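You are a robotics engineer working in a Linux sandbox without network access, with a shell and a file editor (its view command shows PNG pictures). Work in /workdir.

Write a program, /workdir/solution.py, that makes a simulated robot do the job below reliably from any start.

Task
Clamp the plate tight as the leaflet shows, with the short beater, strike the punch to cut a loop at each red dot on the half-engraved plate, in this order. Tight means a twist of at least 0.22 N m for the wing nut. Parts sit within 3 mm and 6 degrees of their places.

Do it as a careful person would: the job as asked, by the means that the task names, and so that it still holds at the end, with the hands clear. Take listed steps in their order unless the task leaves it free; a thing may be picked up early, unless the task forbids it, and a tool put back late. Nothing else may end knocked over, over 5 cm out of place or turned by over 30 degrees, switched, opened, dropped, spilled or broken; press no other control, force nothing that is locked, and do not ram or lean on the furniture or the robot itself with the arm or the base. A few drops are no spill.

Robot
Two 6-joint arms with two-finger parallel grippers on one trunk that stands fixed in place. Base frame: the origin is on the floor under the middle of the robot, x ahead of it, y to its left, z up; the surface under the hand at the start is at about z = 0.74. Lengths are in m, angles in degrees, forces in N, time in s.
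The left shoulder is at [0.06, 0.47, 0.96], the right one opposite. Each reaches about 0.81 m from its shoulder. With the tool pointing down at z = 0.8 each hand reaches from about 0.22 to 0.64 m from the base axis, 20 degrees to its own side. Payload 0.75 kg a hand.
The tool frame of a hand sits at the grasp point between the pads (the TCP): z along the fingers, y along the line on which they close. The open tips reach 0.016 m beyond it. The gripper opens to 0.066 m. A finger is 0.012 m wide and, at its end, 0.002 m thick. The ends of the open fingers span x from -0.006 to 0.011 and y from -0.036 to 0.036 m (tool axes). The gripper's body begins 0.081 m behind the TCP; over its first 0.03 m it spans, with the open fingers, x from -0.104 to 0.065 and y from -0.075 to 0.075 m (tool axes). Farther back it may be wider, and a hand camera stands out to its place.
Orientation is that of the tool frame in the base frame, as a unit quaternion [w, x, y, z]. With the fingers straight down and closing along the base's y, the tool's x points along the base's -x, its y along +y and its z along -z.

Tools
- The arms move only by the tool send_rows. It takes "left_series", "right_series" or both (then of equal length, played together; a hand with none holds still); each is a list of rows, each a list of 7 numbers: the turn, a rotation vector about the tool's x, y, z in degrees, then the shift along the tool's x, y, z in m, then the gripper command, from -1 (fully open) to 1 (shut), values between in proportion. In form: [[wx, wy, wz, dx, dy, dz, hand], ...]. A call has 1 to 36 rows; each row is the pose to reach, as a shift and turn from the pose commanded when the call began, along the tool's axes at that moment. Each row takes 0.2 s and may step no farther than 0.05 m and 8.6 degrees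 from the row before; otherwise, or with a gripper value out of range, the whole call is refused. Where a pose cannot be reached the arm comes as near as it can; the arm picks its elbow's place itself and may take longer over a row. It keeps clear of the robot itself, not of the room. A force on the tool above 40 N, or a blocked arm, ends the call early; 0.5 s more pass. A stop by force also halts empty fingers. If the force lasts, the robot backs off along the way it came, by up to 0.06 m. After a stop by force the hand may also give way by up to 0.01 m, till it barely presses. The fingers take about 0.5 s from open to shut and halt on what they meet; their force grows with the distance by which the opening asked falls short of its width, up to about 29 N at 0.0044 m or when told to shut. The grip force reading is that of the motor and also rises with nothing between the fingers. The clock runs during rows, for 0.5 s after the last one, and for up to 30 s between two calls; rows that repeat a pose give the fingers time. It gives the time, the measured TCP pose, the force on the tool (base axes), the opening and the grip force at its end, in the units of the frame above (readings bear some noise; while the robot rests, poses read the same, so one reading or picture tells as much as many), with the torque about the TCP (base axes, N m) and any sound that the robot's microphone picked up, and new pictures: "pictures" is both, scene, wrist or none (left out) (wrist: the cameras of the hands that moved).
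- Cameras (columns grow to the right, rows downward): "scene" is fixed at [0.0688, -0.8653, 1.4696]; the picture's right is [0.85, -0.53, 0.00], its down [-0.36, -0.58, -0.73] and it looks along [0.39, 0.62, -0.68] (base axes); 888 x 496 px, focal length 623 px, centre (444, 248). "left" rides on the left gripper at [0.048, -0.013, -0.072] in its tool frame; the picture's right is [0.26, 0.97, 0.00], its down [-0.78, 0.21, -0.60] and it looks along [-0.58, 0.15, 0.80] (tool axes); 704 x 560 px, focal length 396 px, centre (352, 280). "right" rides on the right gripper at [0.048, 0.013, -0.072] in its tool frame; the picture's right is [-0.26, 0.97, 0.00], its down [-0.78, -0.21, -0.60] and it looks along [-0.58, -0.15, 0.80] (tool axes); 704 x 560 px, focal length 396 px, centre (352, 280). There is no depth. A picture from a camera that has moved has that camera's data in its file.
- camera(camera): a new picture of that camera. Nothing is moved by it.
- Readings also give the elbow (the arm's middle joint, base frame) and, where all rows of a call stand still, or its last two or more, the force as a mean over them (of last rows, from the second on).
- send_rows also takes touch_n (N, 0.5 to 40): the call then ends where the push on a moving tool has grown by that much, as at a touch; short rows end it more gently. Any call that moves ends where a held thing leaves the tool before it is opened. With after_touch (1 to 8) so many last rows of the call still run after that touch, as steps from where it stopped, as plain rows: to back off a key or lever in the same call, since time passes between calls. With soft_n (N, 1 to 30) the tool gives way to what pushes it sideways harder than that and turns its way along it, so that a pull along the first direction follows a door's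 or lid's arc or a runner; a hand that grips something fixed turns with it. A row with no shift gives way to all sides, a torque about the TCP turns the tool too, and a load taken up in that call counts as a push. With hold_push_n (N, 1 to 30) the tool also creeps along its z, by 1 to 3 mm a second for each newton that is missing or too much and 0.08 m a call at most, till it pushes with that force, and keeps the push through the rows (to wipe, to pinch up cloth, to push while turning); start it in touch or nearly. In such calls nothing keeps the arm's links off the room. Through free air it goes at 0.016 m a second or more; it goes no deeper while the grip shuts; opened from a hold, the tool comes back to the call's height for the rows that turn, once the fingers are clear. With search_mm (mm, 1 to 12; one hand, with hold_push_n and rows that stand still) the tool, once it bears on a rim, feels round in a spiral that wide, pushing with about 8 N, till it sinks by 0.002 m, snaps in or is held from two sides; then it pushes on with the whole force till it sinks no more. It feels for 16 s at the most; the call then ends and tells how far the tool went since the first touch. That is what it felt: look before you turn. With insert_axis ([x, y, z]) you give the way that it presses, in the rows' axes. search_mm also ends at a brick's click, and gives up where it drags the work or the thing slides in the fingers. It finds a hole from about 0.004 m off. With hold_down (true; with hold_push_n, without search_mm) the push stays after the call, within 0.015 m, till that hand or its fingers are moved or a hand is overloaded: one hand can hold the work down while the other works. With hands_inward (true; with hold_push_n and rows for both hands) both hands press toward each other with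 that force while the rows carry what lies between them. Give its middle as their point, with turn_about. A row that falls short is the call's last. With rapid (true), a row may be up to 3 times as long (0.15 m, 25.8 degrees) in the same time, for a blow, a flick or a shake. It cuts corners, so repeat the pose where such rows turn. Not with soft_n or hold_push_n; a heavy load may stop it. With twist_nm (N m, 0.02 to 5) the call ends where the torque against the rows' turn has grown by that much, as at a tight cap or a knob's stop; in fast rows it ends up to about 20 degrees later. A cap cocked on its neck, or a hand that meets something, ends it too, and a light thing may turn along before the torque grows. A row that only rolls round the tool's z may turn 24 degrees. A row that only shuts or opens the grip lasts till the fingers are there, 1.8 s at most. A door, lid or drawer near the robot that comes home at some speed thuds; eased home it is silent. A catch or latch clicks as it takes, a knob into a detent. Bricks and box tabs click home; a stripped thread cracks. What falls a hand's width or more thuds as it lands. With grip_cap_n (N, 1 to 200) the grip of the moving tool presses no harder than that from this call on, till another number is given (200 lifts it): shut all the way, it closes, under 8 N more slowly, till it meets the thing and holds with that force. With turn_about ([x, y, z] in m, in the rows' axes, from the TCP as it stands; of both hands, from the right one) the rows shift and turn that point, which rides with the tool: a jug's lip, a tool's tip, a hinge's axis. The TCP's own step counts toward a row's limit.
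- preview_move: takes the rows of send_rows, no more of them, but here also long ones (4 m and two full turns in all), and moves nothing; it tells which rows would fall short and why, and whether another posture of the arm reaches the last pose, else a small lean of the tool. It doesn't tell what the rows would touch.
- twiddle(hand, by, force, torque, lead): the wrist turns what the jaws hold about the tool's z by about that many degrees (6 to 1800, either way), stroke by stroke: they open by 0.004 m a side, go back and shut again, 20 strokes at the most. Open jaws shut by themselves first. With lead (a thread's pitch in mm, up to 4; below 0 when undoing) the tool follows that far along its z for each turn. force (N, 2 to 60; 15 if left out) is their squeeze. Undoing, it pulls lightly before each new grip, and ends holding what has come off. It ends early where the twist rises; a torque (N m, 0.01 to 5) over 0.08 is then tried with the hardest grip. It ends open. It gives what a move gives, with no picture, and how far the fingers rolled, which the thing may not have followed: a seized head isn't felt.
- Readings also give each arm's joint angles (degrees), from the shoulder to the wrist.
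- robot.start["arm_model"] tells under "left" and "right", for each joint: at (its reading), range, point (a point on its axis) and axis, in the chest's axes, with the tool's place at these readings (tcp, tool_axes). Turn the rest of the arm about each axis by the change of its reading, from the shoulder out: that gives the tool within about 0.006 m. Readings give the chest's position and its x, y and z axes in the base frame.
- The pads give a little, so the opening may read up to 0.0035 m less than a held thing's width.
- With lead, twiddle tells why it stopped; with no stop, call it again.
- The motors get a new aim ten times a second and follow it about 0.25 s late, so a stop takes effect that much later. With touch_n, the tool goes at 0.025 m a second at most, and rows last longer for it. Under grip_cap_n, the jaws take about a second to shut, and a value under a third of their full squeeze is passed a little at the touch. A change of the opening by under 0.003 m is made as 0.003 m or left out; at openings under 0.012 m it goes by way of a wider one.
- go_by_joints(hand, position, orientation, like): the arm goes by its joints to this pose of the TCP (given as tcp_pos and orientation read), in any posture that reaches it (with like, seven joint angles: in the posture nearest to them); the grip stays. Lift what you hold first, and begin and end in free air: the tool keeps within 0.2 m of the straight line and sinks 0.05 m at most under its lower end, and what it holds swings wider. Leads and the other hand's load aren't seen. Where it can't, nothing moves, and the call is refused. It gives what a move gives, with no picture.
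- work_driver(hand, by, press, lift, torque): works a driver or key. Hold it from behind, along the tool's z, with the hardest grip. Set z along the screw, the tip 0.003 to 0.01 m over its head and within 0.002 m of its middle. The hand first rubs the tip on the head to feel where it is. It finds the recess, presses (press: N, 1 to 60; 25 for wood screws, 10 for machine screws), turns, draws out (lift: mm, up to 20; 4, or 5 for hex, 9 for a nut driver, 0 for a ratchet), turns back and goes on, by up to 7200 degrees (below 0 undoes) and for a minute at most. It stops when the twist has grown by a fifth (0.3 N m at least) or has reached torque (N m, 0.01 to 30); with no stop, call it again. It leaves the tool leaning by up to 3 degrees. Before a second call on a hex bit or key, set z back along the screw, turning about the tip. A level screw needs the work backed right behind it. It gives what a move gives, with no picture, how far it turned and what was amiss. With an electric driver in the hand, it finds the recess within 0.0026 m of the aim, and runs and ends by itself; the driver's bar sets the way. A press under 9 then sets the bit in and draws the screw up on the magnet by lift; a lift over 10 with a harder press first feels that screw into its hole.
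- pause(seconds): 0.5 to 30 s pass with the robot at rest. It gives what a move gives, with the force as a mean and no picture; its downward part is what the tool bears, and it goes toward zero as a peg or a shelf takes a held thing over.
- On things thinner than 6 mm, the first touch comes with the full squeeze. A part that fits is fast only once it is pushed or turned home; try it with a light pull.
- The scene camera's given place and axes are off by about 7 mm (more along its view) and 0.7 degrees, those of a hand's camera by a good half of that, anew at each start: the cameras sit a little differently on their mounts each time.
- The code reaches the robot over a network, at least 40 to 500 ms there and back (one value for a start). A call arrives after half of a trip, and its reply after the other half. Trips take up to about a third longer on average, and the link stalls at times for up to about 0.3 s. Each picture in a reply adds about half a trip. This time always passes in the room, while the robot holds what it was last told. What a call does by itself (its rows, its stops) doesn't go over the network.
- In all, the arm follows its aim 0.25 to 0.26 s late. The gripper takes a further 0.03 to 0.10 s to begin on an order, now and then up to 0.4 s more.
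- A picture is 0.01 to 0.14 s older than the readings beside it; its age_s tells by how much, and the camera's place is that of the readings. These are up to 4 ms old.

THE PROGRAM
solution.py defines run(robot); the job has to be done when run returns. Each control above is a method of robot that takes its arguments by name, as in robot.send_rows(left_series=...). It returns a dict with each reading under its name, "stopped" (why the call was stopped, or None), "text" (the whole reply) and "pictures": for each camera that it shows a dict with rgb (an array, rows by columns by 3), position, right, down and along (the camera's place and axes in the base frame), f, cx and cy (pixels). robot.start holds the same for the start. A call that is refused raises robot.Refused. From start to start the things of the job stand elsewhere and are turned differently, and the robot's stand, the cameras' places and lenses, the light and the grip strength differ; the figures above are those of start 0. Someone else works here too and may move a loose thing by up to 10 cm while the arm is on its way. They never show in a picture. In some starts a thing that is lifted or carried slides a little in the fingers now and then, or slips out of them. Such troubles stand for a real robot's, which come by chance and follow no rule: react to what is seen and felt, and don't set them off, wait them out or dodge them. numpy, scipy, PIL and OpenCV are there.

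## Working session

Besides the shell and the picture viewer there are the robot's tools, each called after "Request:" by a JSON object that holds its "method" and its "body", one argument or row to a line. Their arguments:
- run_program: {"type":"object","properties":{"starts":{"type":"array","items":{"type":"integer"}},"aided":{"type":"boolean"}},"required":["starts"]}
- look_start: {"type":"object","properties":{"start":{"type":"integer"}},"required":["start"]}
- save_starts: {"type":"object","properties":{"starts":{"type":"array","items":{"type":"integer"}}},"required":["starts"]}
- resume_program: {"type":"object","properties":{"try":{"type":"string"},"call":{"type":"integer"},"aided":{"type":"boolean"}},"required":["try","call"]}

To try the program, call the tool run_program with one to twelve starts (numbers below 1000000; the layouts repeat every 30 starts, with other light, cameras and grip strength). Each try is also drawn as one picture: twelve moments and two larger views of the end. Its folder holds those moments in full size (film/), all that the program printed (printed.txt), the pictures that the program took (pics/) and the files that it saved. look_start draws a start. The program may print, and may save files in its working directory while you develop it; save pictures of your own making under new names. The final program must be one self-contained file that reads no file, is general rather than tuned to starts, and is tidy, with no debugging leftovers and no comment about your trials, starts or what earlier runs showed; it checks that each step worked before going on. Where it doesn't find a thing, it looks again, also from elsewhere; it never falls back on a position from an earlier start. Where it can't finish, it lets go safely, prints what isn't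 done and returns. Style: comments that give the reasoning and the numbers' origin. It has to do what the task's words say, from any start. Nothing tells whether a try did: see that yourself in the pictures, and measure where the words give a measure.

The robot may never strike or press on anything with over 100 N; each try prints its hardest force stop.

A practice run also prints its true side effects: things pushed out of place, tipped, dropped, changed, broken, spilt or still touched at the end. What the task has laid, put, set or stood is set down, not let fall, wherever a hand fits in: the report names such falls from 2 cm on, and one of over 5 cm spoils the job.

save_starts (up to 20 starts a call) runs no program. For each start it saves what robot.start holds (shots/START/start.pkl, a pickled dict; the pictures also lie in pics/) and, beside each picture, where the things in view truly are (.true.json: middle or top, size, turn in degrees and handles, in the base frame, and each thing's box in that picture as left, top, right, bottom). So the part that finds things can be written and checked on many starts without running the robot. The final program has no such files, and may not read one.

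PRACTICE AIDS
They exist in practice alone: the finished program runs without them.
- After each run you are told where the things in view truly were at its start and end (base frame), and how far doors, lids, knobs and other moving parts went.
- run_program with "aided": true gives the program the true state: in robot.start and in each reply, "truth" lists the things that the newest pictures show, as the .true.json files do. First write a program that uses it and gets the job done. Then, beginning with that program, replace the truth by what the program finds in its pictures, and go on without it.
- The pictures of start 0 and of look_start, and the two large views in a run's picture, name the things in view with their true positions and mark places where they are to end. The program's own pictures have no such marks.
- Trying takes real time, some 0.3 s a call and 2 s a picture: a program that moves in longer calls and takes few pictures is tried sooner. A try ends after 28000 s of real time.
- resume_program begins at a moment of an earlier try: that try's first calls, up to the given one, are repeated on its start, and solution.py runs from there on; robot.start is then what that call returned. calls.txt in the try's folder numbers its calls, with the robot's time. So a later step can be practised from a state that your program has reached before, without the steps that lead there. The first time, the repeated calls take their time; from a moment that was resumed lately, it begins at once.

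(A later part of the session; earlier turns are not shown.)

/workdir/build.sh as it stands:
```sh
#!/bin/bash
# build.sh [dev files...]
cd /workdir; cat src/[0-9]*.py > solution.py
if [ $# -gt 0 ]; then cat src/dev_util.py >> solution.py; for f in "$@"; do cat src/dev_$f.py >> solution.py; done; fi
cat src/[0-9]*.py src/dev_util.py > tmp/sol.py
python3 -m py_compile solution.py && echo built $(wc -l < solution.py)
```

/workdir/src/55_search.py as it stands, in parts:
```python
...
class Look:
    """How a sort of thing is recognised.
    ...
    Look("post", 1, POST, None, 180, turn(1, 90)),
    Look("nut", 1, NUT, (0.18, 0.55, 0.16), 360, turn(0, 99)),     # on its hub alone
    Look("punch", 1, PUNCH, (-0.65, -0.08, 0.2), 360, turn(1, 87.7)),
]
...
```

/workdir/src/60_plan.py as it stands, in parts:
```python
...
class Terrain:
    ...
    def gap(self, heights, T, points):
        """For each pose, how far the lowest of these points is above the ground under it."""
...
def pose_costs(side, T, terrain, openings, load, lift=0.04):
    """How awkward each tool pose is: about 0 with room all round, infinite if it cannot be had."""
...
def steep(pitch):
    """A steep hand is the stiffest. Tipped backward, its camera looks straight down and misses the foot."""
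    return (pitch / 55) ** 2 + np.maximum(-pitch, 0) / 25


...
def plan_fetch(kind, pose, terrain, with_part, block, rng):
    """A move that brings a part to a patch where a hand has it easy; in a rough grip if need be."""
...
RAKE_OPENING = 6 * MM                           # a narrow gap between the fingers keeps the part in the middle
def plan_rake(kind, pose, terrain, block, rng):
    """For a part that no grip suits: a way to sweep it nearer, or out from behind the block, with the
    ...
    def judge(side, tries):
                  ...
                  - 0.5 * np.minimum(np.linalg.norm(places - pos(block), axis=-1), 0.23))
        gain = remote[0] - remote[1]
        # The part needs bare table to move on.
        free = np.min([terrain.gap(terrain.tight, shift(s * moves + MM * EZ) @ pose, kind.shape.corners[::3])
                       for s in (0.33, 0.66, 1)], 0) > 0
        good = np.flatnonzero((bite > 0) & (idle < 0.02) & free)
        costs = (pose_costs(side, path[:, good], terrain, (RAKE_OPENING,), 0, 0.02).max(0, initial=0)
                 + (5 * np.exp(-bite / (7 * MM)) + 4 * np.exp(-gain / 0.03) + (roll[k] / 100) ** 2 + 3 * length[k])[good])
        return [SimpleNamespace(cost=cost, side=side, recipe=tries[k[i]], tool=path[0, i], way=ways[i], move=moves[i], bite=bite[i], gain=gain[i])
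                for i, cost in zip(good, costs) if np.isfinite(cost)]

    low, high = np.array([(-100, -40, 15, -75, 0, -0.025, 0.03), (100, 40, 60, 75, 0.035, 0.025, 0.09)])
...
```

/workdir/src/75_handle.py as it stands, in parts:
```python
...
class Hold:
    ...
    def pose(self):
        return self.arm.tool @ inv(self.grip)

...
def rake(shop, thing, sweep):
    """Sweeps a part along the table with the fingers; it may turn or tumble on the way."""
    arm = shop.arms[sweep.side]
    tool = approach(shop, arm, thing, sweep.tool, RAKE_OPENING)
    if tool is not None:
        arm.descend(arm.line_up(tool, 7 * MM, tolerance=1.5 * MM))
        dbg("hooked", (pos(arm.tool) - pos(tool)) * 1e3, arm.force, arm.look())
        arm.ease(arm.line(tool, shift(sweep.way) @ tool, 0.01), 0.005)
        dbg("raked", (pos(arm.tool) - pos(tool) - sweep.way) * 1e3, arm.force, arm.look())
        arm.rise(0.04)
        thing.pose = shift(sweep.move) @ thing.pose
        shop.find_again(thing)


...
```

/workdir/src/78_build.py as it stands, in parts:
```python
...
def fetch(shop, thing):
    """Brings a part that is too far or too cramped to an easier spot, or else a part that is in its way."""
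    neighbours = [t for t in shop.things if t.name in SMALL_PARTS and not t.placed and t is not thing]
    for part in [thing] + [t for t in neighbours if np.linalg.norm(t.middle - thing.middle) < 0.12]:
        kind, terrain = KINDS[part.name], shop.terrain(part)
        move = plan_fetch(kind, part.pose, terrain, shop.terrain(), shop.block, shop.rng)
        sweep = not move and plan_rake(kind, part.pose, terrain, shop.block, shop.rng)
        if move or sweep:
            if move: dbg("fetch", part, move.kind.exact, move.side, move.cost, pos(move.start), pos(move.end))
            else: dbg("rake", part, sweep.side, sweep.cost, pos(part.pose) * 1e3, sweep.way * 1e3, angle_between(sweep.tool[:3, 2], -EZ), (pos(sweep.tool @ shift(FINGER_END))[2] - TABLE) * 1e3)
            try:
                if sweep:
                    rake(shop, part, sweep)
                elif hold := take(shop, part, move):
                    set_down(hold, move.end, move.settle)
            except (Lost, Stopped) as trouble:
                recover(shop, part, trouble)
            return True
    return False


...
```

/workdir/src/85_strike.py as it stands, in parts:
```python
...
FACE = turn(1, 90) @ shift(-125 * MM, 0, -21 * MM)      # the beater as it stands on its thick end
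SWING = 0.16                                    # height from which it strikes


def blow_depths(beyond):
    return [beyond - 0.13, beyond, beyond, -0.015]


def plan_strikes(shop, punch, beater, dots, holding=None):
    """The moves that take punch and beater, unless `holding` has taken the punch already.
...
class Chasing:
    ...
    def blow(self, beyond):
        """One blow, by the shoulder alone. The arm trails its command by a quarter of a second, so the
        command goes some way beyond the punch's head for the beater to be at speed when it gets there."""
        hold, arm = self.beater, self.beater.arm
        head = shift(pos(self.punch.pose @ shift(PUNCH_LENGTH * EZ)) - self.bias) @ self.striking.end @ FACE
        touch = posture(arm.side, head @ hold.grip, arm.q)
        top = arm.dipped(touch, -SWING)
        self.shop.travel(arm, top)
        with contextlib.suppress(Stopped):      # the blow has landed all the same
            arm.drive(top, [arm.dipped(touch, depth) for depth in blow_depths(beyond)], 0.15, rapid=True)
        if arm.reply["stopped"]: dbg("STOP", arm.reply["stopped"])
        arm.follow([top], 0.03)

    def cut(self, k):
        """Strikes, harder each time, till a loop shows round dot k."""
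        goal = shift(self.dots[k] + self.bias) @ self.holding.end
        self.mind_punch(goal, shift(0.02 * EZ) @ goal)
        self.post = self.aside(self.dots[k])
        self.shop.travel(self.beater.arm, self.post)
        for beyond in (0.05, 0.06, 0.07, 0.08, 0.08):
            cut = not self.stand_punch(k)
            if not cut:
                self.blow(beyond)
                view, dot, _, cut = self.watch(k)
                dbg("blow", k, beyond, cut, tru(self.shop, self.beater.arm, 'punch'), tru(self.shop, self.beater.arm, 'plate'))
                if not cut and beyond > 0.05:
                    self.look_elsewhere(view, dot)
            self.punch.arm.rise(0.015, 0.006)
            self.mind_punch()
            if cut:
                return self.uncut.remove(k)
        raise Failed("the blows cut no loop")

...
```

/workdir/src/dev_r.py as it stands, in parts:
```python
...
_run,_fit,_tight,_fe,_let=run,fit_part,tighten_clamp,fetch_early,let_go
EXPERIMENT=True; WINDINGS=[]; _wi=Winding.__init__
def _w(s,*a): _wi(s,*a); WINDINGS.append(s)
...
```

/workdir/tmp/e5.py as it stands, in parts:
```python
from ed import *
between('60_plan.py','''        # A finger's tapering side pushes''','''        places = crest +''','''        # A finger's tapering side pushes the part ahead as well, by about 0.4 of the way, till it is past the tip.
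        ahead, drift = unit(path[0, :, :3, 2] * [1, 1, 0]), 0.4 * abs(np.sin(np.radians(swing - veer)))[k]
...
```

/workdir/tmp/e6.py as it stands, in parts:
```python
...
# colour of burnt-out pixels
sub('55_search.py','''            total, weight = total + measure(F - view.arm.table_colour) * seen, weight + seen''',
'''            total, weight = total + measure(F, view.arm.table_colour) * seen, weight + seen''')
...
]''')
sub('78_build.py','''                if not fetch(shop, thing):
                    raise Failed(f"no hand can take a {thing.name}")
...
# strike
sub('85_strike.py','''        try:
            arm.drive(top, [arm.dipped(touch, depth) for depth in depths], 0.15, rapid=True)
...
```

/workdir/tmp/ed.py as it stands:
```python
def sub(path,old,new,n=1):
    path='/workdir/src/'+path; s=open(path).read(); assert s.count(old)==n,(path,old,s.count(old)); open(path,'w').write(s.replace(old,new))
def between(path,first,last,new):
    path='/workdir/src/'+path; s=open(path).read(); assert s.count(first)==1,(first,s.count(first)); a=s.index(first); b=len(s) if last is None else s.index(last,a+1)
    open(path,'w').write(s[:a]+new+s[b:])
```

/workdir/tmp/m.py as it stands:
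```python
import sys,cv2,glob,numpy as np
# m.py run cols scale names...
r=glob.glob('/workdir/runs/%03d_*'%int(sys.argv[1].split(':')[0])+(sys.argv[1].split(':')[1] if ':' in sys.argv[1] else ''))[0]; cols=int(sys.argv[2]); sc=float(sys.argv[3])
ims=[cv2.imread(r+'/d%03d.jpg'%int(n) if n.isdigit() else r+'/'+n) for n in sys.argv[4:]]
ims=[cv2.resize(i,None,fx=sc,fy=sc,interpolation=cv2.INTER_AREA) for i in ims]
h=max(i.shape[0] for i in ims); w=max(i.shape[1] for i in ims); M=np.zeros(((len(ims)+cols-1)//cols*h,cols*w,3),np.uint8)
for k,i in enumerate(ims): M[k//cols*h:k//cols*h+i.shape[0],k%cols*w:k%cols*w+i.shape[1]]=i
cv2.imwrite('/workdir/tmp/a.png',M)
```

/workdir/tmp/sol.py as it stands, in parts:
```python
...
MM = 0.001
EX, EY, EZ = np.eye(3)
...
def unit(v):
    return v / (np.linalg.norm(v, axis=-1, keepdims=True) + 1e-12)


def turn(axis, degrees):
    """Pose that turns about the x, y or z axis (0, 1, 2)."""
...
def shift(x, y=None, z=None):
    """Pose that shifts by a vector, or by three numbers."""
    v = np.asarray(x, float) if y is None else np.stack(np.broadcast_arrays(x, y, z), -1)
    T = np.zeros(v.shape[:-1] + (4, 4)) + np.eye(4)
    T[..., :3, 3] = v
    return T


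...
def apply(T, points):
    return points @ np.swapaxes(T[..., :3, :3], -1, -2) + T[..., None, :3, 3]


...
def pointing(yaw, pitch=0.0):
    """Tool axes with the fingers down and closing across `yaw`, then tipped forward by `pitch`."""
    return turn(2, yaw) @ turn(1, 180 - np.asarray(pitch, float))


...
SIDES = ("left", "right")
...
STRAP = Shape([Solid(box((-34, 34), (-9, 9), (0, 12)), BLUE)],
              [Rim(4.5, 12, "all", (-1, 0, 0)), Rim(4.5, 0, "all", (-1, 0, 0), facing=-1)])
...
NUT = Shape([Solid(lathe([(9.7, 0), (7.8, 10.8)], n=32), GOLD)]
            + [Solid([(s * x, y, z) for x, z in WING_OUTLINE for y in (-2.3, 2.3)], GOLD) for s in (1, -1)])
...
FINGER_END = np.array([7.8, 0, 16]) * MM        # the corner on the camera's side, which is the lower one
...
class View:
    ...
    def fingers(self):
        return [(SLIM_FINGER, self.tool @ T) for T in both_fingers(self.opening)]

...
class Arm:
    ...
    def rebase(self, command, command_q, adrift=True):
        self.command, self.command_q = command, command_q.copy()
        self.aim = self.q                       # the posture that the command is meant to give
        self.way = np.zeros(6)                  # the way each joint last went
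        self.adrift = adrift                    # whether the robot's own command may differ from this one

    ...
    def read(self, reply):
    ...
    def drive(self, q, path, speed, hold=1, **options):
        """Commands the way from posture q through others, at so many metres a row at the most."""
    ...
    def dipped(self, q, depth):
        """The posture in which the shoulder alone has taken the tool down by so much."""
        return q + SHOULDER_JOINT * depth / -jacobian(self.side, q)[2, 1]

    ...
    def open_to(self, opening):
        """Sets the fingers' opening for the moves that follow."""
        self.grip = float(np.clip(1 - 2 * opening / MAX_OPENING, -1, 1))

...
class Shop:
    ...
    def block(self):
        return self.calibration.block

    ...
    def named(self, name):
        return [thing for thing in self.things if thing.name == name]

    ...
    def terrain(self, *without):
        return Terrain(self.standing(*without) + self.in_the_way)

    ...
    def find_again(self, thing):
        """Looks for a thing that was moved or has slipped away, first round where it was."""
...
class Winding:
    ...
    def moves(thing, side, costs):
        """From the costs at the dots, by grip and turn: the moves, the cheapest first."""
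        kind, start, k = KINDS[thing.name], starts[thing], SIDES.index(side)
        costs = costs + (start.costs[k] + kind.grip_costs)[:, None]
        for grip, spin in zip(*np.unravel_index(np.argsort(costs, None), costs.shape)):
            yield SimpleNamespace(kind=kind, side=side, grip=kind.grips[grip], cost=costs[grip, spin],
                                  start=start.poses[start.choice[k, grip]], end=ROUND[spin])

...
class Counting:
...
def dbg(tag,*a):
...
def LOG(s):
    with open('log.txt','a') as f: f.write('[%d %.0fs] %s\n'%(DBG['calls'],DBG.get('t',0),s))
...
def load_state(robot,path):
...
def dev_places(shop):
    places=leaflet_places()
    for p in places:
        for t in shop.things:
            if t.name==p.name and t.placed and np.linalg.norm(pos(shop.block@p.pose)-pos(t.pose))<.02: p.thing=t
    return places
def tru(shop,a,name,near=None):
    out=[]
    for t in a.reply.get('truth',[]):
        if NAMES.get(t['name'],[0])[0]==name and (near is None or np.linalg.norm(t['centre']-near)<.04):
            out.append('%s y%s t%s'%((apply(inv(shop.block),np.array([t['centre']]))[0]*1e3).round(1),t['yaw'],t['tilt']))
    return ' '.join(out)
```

View /workdir/tmp/a.png

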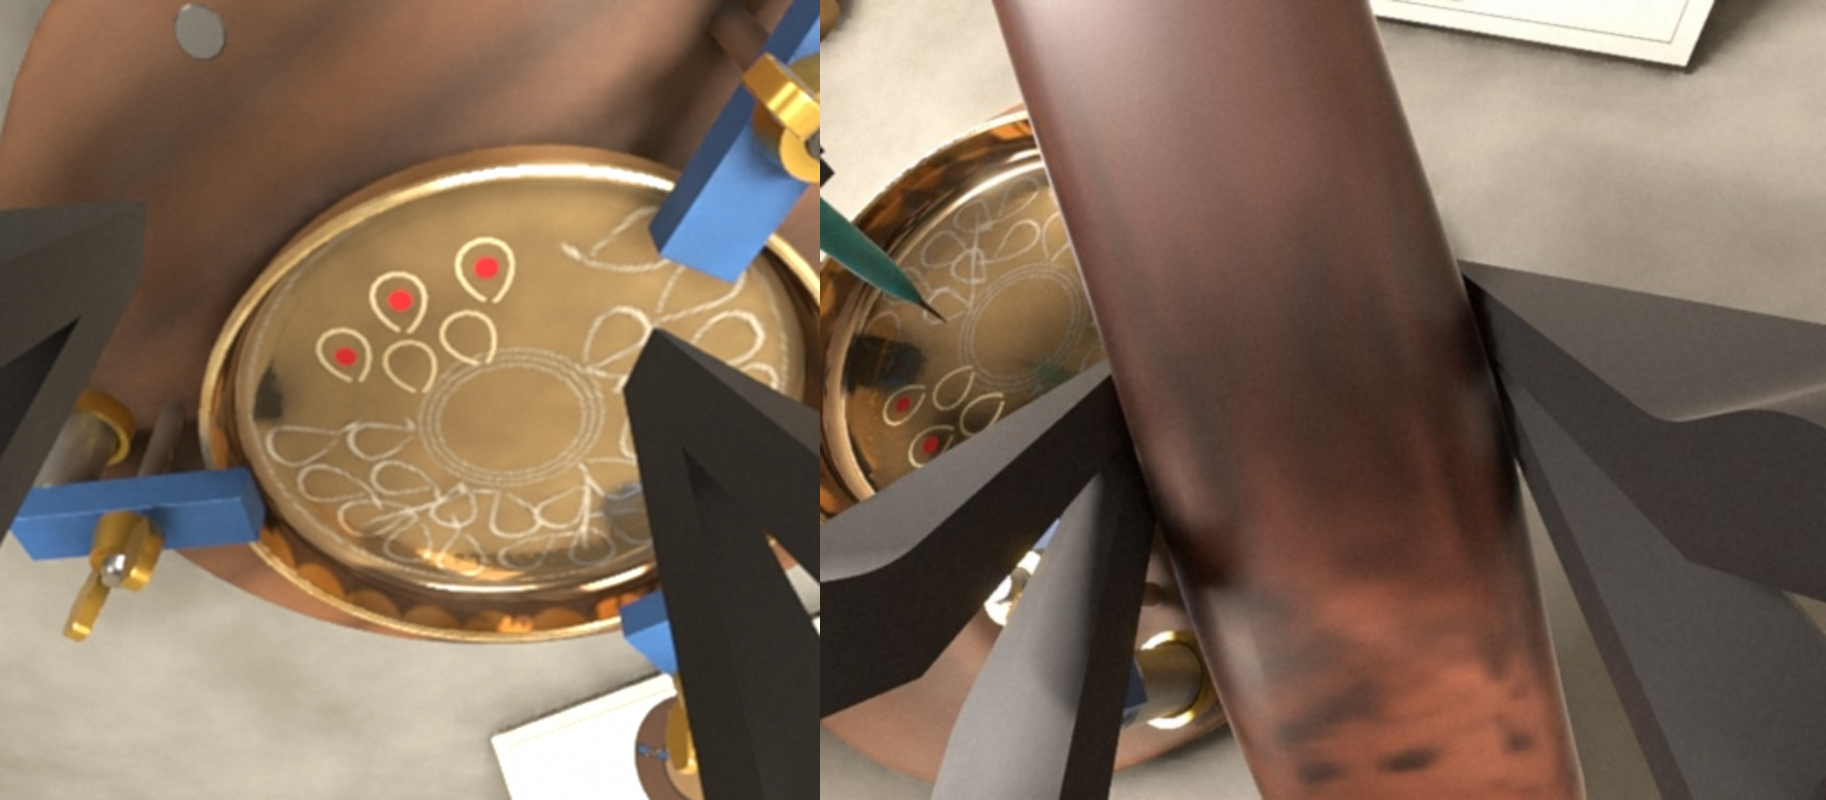

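```bash
cd /workdir/tmp && python3 - <<'EOF'
from ed import *
F='85_strike.py'
sub(F,'''def blow_depths(beyond):
    return [beyond - 0.13, beyond, beyond, -0.015]


''','')
sub(F,'''SWING = 0.16                                    # height from which it strikes
''','''SWING = 0.16                                    # height from which it strikes
# How far the command of a blow goes beyond the punch's head, row by row. A blow that dwells there is
# harder, but it bends the wrist, and that turns the beater in the fingers.
BLOWS = ([0.07], [0.06, 0.06], [0.07, 0.07], [0.08, 0.08], [0.08, 0.08])
''')
sub(F,'''        with contextlib.suppress(Stopped):      # the blow has landed all the same
            arm.drive(top, [arm.dipped(touch, depth) for depth in blow_depths(beyond)], 0.15, rapid=True)
''','''        depths = [beyond[0] - 0.13, *beyond, -0.015]        # 0.13 m is nearly a rapid row's limit
        with contextlib.suppress(Stopped):      # the blow has landed all the same
            arm.drive(top, [arm.dipped(touch, depth) for depth in depths], 0.15, rapid=True)
''')
sub(F,'for beyond in (0.05, 0.06, 0.07, 0.08, 0.08):','for beyond in BLOWS:')
sub(F,'if not cut and beyond > 0.05:','if not cut and beyond is not BLOWS[0]:')
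EOF
cd ..; sed -i 's/^EXPERIMENT=True/EXPERIMENT=False/' src/dev_r.py; grep -n -i -E "strap|TROUBLE" runs/071_start143/log.txt | tail -30 | cut -c1-200; grep -h "truly, at the end" -r runs/071_start143/*.txt | head -2 | cut -c1-600; ls runs/071_start143 | grep -v jpg
```

```text
5:[47 100s] find strap 0 [np.float64(0.97), np.float64(0.97), np.float64(0.86)]
25:[69 192s] TROUBLE stopped in row 5 (left hand): the held thing left the tool; the commanded pose is now the measured one
192:[330 665s] plan strap right False 0.06569 6.439 118 0 0
193:[332 681s] take strap m0.97/177 [ 0.1 -1.3 -1.3] #45
198:[340 692s] lifted strap 7.15 6.949 [3.04 0.39] [-1.6 -1.4 -6.1]
199:[342 697s] held strap m0.89/125 #46
203:[348 705s] plan strap left True 3.895 3.895 0 38 38
204:[351 718s] take strap m0.91/146 [ 0.8 -0.2  0.3] #47
209:[358 728s] lifted strap 9.272 8.971 [ 2.97 -0.38] [ 2.9 -8.  -6.1]
210:[359 730s] TROUBLE stopped in row 6 (left hand): the held thing left the tool; the commanded pose is now the measured one
211:[361 733s] dropped strap [ 0.42 -0.08  0.86] [  41.6 -206.4  -24.5] y-90.0 t0 [ 122.6 -210.4  -24.5] y83.0 t0 [-166.4  -36.3  -21.5] y-81.0 t90 #48
213:[369 752s] find strap 0 [np.float64(0.37)] [329.8    7.03 739.96] [-0.  0.  1.]
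214:[375 774s] find strap 1 [np.float64(0.45)] [335.56   7.76 732.49] [-0.01  0.01  1.  ]
215:[381 799s] find strap 2 [np.float64(0.35)] [334.29   2.83 738.41] [-0.  0.  1.]
216:[387 820s] find strap 3 [np.float64(0.38)] [331.85   3.13 743.38] [-0.  0.  1.]
217:[415 881s] find strap 4 [np.float64(0.4)] [332.76   3.32 742.  ] [-0. -0.  1.]
218:[418 895s] find strap 5 [np.float64(0.4)] [332.76   3.32 742.  ] [-0. -0.  1.]
219:[445 948s] GIVE UP a strap was not found
calls.txt
film
film.png
log.txt
pics
printed.txt
solution.py
state_cal.pkl
state_fetched.pkl
state_last.pkl
state_p0.pkl
state_p1.pkl
state_p2.pkl
state_p3.pkl
state_p4.pkl
state_p5.pkl
```

```bash
cd /workdir/tmp && python3 - <<'EOF'
from ed import *
sub('55_search.py','''    Look("nut", 1, NUT, (0.18, 0.55, 0.16), 360, turn(0, 99)),     # on its hub alone
''','''    Look("strap", 1, STRAP, (-0.41, -0.43, 0.16), 180, turn(0, 90)),
    Look("nut", 1, NUT, (0.18, 0.55, 0.16), 360, turn(0, 99)),     # on its hub alone
''')
sub('60_plan.py','''recipe=tries[k[i]], tool=path[0, i], way=ways[i], move=moves[i], bite=bite[i], gain=gain[i])
''','''recipe=tries[k[i]], tool=path[0, i], way=ways[i], move=moves[i],
                                opening=RAKE_OPENING, bite=bite[i], gain=gain[i])
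''')
s=open('/workdir/src/60_plan.py').read()
s+='''

def plan_topple(pose, terrain, rng):
    """For a strap on its edge: the shut fingers press on its top, by 3 mm of overtravel, and draw it over."""
    middle, sweeps = apply(pose, STRAP.middle[None])[0], []
    yaw, pitch, along = rng.uniform((-180, 0, -0.02), (180, 55, 0.02), (1500, 3)).T
    tools = shift(middle + 6 * MM * EZ + along[:, None] * pose[:3, 0]) @ pointing(yaw, pitch) @ shift(-FINGER_END)
    for side, way in itertools.product(SIDES, np.outer([0.024, -0.024], unit(pose[:3, 2] * [1, 1, 0]))):
        if terrain.gap(terrain.tight, shift(0.8 * way + 3 * MM * EZ) @ pose[None], STRAP.corners)[0] > 0:
            costs = pose_costs(side, np.array([tools, shift(way) @ tools]), terrain, (0,), 0, 0.02).max(0)
            # Drawn towards the wrist, the fingers are dragged and do not dig in.
            costs += steep(pitch) + 20 * abs(along) + 20 * tools[:, :3, 2] @ way
            sweeps.append(SimpleNamespace(cost=costs.min(), side=side, tool=tools[costs.argmin()], way=way,
                                          move=0.6 * way, opening=0))
    return min((sweep for sweep in sweeps if np.isfinite(sweep.cost)), key=lambda sweep: sweep.cost, default=None)
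'''
open('/workdir/src/60_plan.py','w').write(s)
sub('75_handle.py','sweep.tool, RAKE_OPENING)','sweep.tool, sweep.opening)')
sub('78_build.py','''        move = plan_fetch(kind, part.pose, terrain, shop.terrain(), shop.block, shop.rng)
        sweep = not move and plan_rake(kind, part.pose, terrain, shop.block, shop.rng)
''','''        sweep = part.name == "strap" and abs(part.pose[2, 2]) < 0.5 and plan_topple(part.pose, terrain, shop.rng)
        move = not sweep and plan_fetch(kind, part.pose, terrain, shop.terrain(), shop.block, shop.rng)
        sweep = sweep or not move and plan_rake(kind, part.pose, terrain, shop.block, shop.rng)
''')
sub('78_build.py','''    """Brings a part that is too far or too cramped to an easier spot, or else a part that is in its way."""''','''    """Brings a part that no grip suits to an easier spot or rest, or else a part that is in its way."""''')
EOF
cd ..; grep STATE runs/071_start143/log.txt; cat > src/dev_p.py <<'EOF'

import traceback,os
def run(robot):
    try:
        robot=Counting(robot)
        shop=load_state(robot,'/workdir/runs/071_start143/state_p5.pkl')
        for a in shop.arms.values(): a.read(robot.start); a.rebase(a.reported,a.motors); a.open_to(0)
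        places=dev_places(shop)
        t=min(shop.named('strap'),key=lambda t:np.linalg.norm(t.middle-[.328,-.2,.746])) 
        dbg('straps',[s.middle for s in shop.named('strap')])
        import sys
        tr=[x['centre'] for x in robot.start.get('truth',[]) if 'strap' in x['name']]
        left=[shop.block@np.array([41.6e-3,-206.4e-3,0,1]),shop.block@np.array([122.6e-3,-210.4e-3,0,1])]
        t=max(shop.named('strap'),key=lambda t:min(np.linalg.norm(t.middle[:2]-l[:2]) for l in left))
        t.pose=shift(.40,-.05,.86)
        shop.find_again(t); dbg('found',t.middle,t.pose[2,:3])
        for k in range(4):
            if abs(t.pose[2,2])>.5: break
            fetch(shop,t); dbg('now',t.middle,t.pose[2,:3],tru(shop,shop.arms['left'],'strap'))
    except Exception: LOG(traceback.format_exc()); raise
EOF
./build.sh p
```

```text
[47 100s] STATE cal at call 47
[61 160s] STATE fetched at call 61
[106 255s] STATE p0 at call 106
[148 323s] STATE p1 at call 148
[225 448s] STATE p2 at call 225
[255 501s] STATE p3 at call 255
[302 613s] STATE p4 at call 302
[330 665s] STATE p5 at call 330
[445 948s] STATE last at call 445
built 3188
```

Request:
{"method": "resume_program", "body": {
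  "try": "071_start143",
  "call": 363,
  "aided": true
}}

```text
start 143: the program ran to its end; ended at 882 s after 73 calls; force stops 0; side effects: none; picture: runs/081_start143/film.png
truly, at the start (base frame, m): round anvil middle [0.383, 0.42, 0.749], turned -1.0 degrees; leather ring middle [0.576, 0.287, 0.749], turned -87.0 degrees; half-engraved plate middle [0.378, 0.272, 0.754], turned -172.0 degrees; heel post middle [0.472, -0.21, 0.76], turned 13.0 degrees; clamp strap middle [0.544, -0.166, 0.746], turned -90.0 degrees; heel post middle [0.621, -0.263, 0.76], turned 17.0 degrees; clamp strap middle [0.625, -0.17, 0.746], turned 83.0 degrees; clamp strap middle [0.412, -0.257, 0.746], turned -40.0 degrees; wing nut middle [0.41, -0.152, 0.747], turned -86.0 degrees; wing nut middle [0.683, -0.151, 0.747], turned 76.0 degrees; wing nut middle [0.52, -0.307, 0.747], turned -133.0 degrees; short beater middle [0.65, -0.437, 0.762], turned 175.0 degrees; teal punch middle [0.529, 0.442, 0.806], turned -118.0 degrees
truly, at the end (base frame, m): leather ring middle [0.505, 0.041, 0.779], turned -116.0 degrees; half-engraved plate middle [0.504, 0.041, 0.796], turned -89.0 degrees; heel post middle [0.438, 0.157, 0.79], turned -84.0 degrees; clamp strap middle [0.544, -0.166, 0.746], turned -90.0 degrees; heel post middle [0.438, -0.077, 0.79], turned 41.0 degrees; clamp strap middle [0.625, -0.17, 0.746], turned 83.0 degrees; heel post middle [0.64, 0.04, 0.79], turned 105.0 degrees; clamp strap middle [0.321, -0.07, 0.749], turned -80.0 degrees; wing nut middle [0.41, -0.152, 0.747], turned -86.0 degrees; wing nut middle [0.656, -0.182, 0.747], turned 82.0 degrees; wing nut middle [0.52, -0.307, 0.747], turned -133.0 degrees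; short beater middle [0.65, -0.437, 0.762], turned 175.0 degrees; teal punch middle [0.529, 0.442, 0.806], turned -118.0 degrees; punch stand middle [0.531, 0.443, 0.761], turned -118.0 degrees
trouble: the strap is not where it was
```

```bash
cd /workdir; grep -v -E "line_up|anchor" runs/081_start143/log.txt | cut -c1-200
```

```text
[330 665s] straps [array([ 0.54, -0.16,  0.75]), array([ 0.62, -0.17,  0.75]), array([ 0.41, -0.26,  0.75])]
[337 753s] find strap 0 [np.float64(0.87)] [328.24   3.79 748.69] [-0.  1.  0.]
[337 753s] found [0.33 0.   0.75] [-0.  1.  0.]
[337 753s] rake strap right 0.02403 [328.24   3.79 748.69] [-23.69  -3.85  -0.  ] 16.63 14.71
[339 759s] take strap m0.13/174 [1.4 0.3 0.1] #45
[339 759s] TROUBLE the strap is not where it was
[347 779s] find strap 0 [np.float64(0.87)] [316.78 -70.98 748.97] [-0.  1.  0.]
[347 779s] now [ 0.32 -0.07  0.75] [-0.  1.  0.] [  41.6 -206.4  -24.5] y-90.0 t0 [ 122.6 -210.4  -24.5] y83.0 t0 [-177.4 -109.3  -21.5] y-80.0 t90
[347 779s] rake strap right -0.01202 [316.78 -70.98 748.97] [-23.61  -4.29  -0.  ] 11.55 14.98
[350 794s] take strap m0.97/174 [0.5 0.5 0.2] #46
[354 799s] descend 1 -0.1188 -0.3669 2.948 7.156
[357 802s] hooked [1.65 2.04 3.62] [-3.6 -5.  10.1] #47
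[359 805s] raked [0.2  0.44 2.72] [ 5.   8.3 -4.4] #48
[364 816s] find strap 0 [np.float64(0.74)] [316.6 -70.4 749. ] [0. 1. 0.]
[364 816s] now [ 0.32 -0.07  0.75] [0. 1. 0.] [  41.6 -206.4  -24.5] y-90.0 t0 [ 122.6 -210.4  -24.5] y83.0 t0 [-177.4 -109.3  -21.5] y-80.0 t90
[364 816s] rake strap right 0.003252 [316.6 -70.4 749. ] [-23.62  -4.27  -0.  ] 3.931 15.02
[366 822s] take strap m0.99/174 [ 0.1 -0.1  0.1] #49
[370 828s] descend 0 -0.04584 -0.1289 1.779 5.776
[373 831s] hooked [0.86 1.94 3.35] [-0.9 -0.4 11.7] #50
[375 834s] raked [-1.22 -0.5   2.47] [ 5.4  8.4 -3.8] #51
[380 845s] find strap 0 [np.float64(0.64)] [313.01 -71.37 748.9 ] [0. 1. 0.]
[380 845s] now [ 0.32 -0.07  0.75] [0. 1. 0.] [  41.6 -206.4  -24.5] y-90.0 t0 [ 122.6 -210.4  -24.5] y83.0 t0 [-177.4 -109.3  -21.5] y-80.0 t90
[380 845s] rake strap right -0.01645 [313.01 -71.37 748.9 ] [-23.61  -4.3   -0.  ] 11.36 14.91
[382 851s] take strap m0.97/175 [ 0.2 -0.7  0.1] #52
[393 864s] descend 7 0.07102 -2.185 0.5653 4.196
[396 868s] hooked [1.53 2.05 3.05] [-6.7 -8.2 26.8] #53
[398 871s] raked [-1.21 -1.47 -0.69] [ 4.7  8.5 -4.1] #54
[403 882s] find strap 0 [np.float64(0.77)] [313.42 -71.84 748.7 ] [-0.  1.  0.]
[403 882s] now [ 0.32 -0.07  0.75] [-0.  1.  0.] [  41.6 -206.4  -24.5] y-90.0 t0 [ 122.6 -210.4  -24.5] y83.0 t0 [-177.4 -109.3  -21.5] y-80.0 t90
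```

```bash
cd /workdir && python3 tmp/m.py 81:143 3 0.75 47 50 53 48 51 54
```

```text
(no output)
```

View /workdir/tmp/a.png

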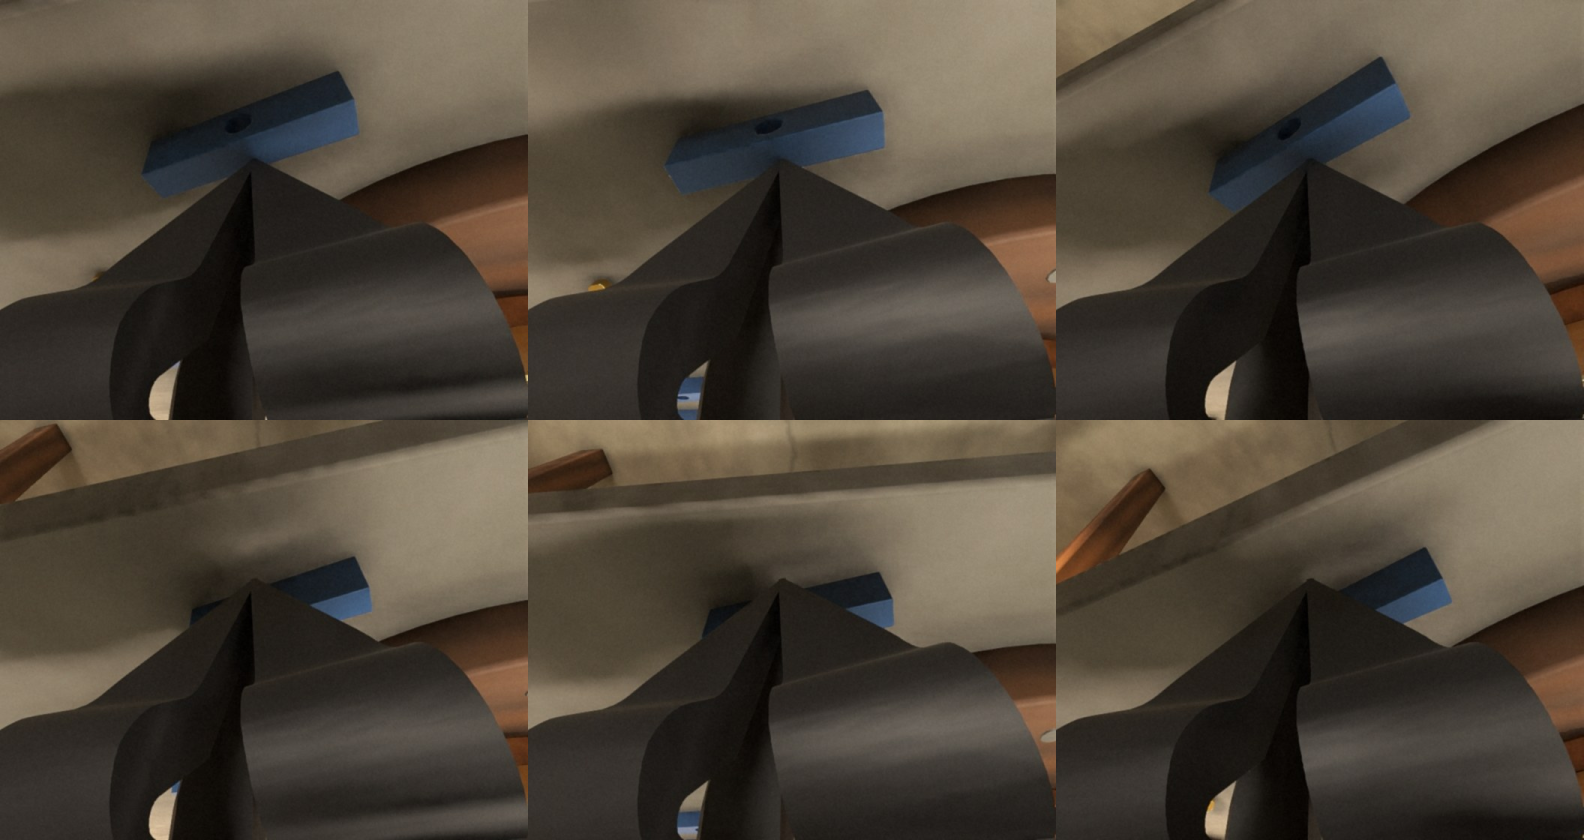

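```bash
cd /workdir && cat build.sh && wc -l src/*.py
```

```text
#!/bin/bash
# build.sh [dev files...]
cd /workdir; cat src/[0-9]*.py > solution.py
if [ $# -gt 0 ]; then cat src/dev_util.py >> solution.py; for f in "$@"; do cat src/dev_$f.py >> solution.py; done; fi
cat src/[0-9]*.py src/dev_util.py > tmp/sol.py
python3 -m py_compile solution.py && echo built $(wc -l < solution.py)
   209 src/10_kin.py
   190 src/20_shapes.py
   222 src/30_vision.py
   253 src/40_arm.py
   120 src/50_calib.py
   231 src/55_search.py
   326 src/60_plan.py
    53 src/65_places.py
   224 src/70_shop.py
   315 src/75_handle.py
   120 src/78_build.py
   305 src/80_screw.py
   452 src/85_strike.py
    37 src/90_run.py
     5 src/dev_a.py
     5 src/dev_b.py
    19 src/dev_c.py
    24 src/dev_close.py
    16 src/dev_d.py
    25 src/dev_e.py
    13 src/dev_f.py
    20 src/dev_g.py
    17 src/dev_h.py
    14 src/dev_k.py
    20 src/dev_p.py
    23 src/dev_r.py
    33 src/dev_survey.py
    36 src/dev_t.py
    15 src/dev_u.py
   111 src/dev_util.py
  3453 total
```

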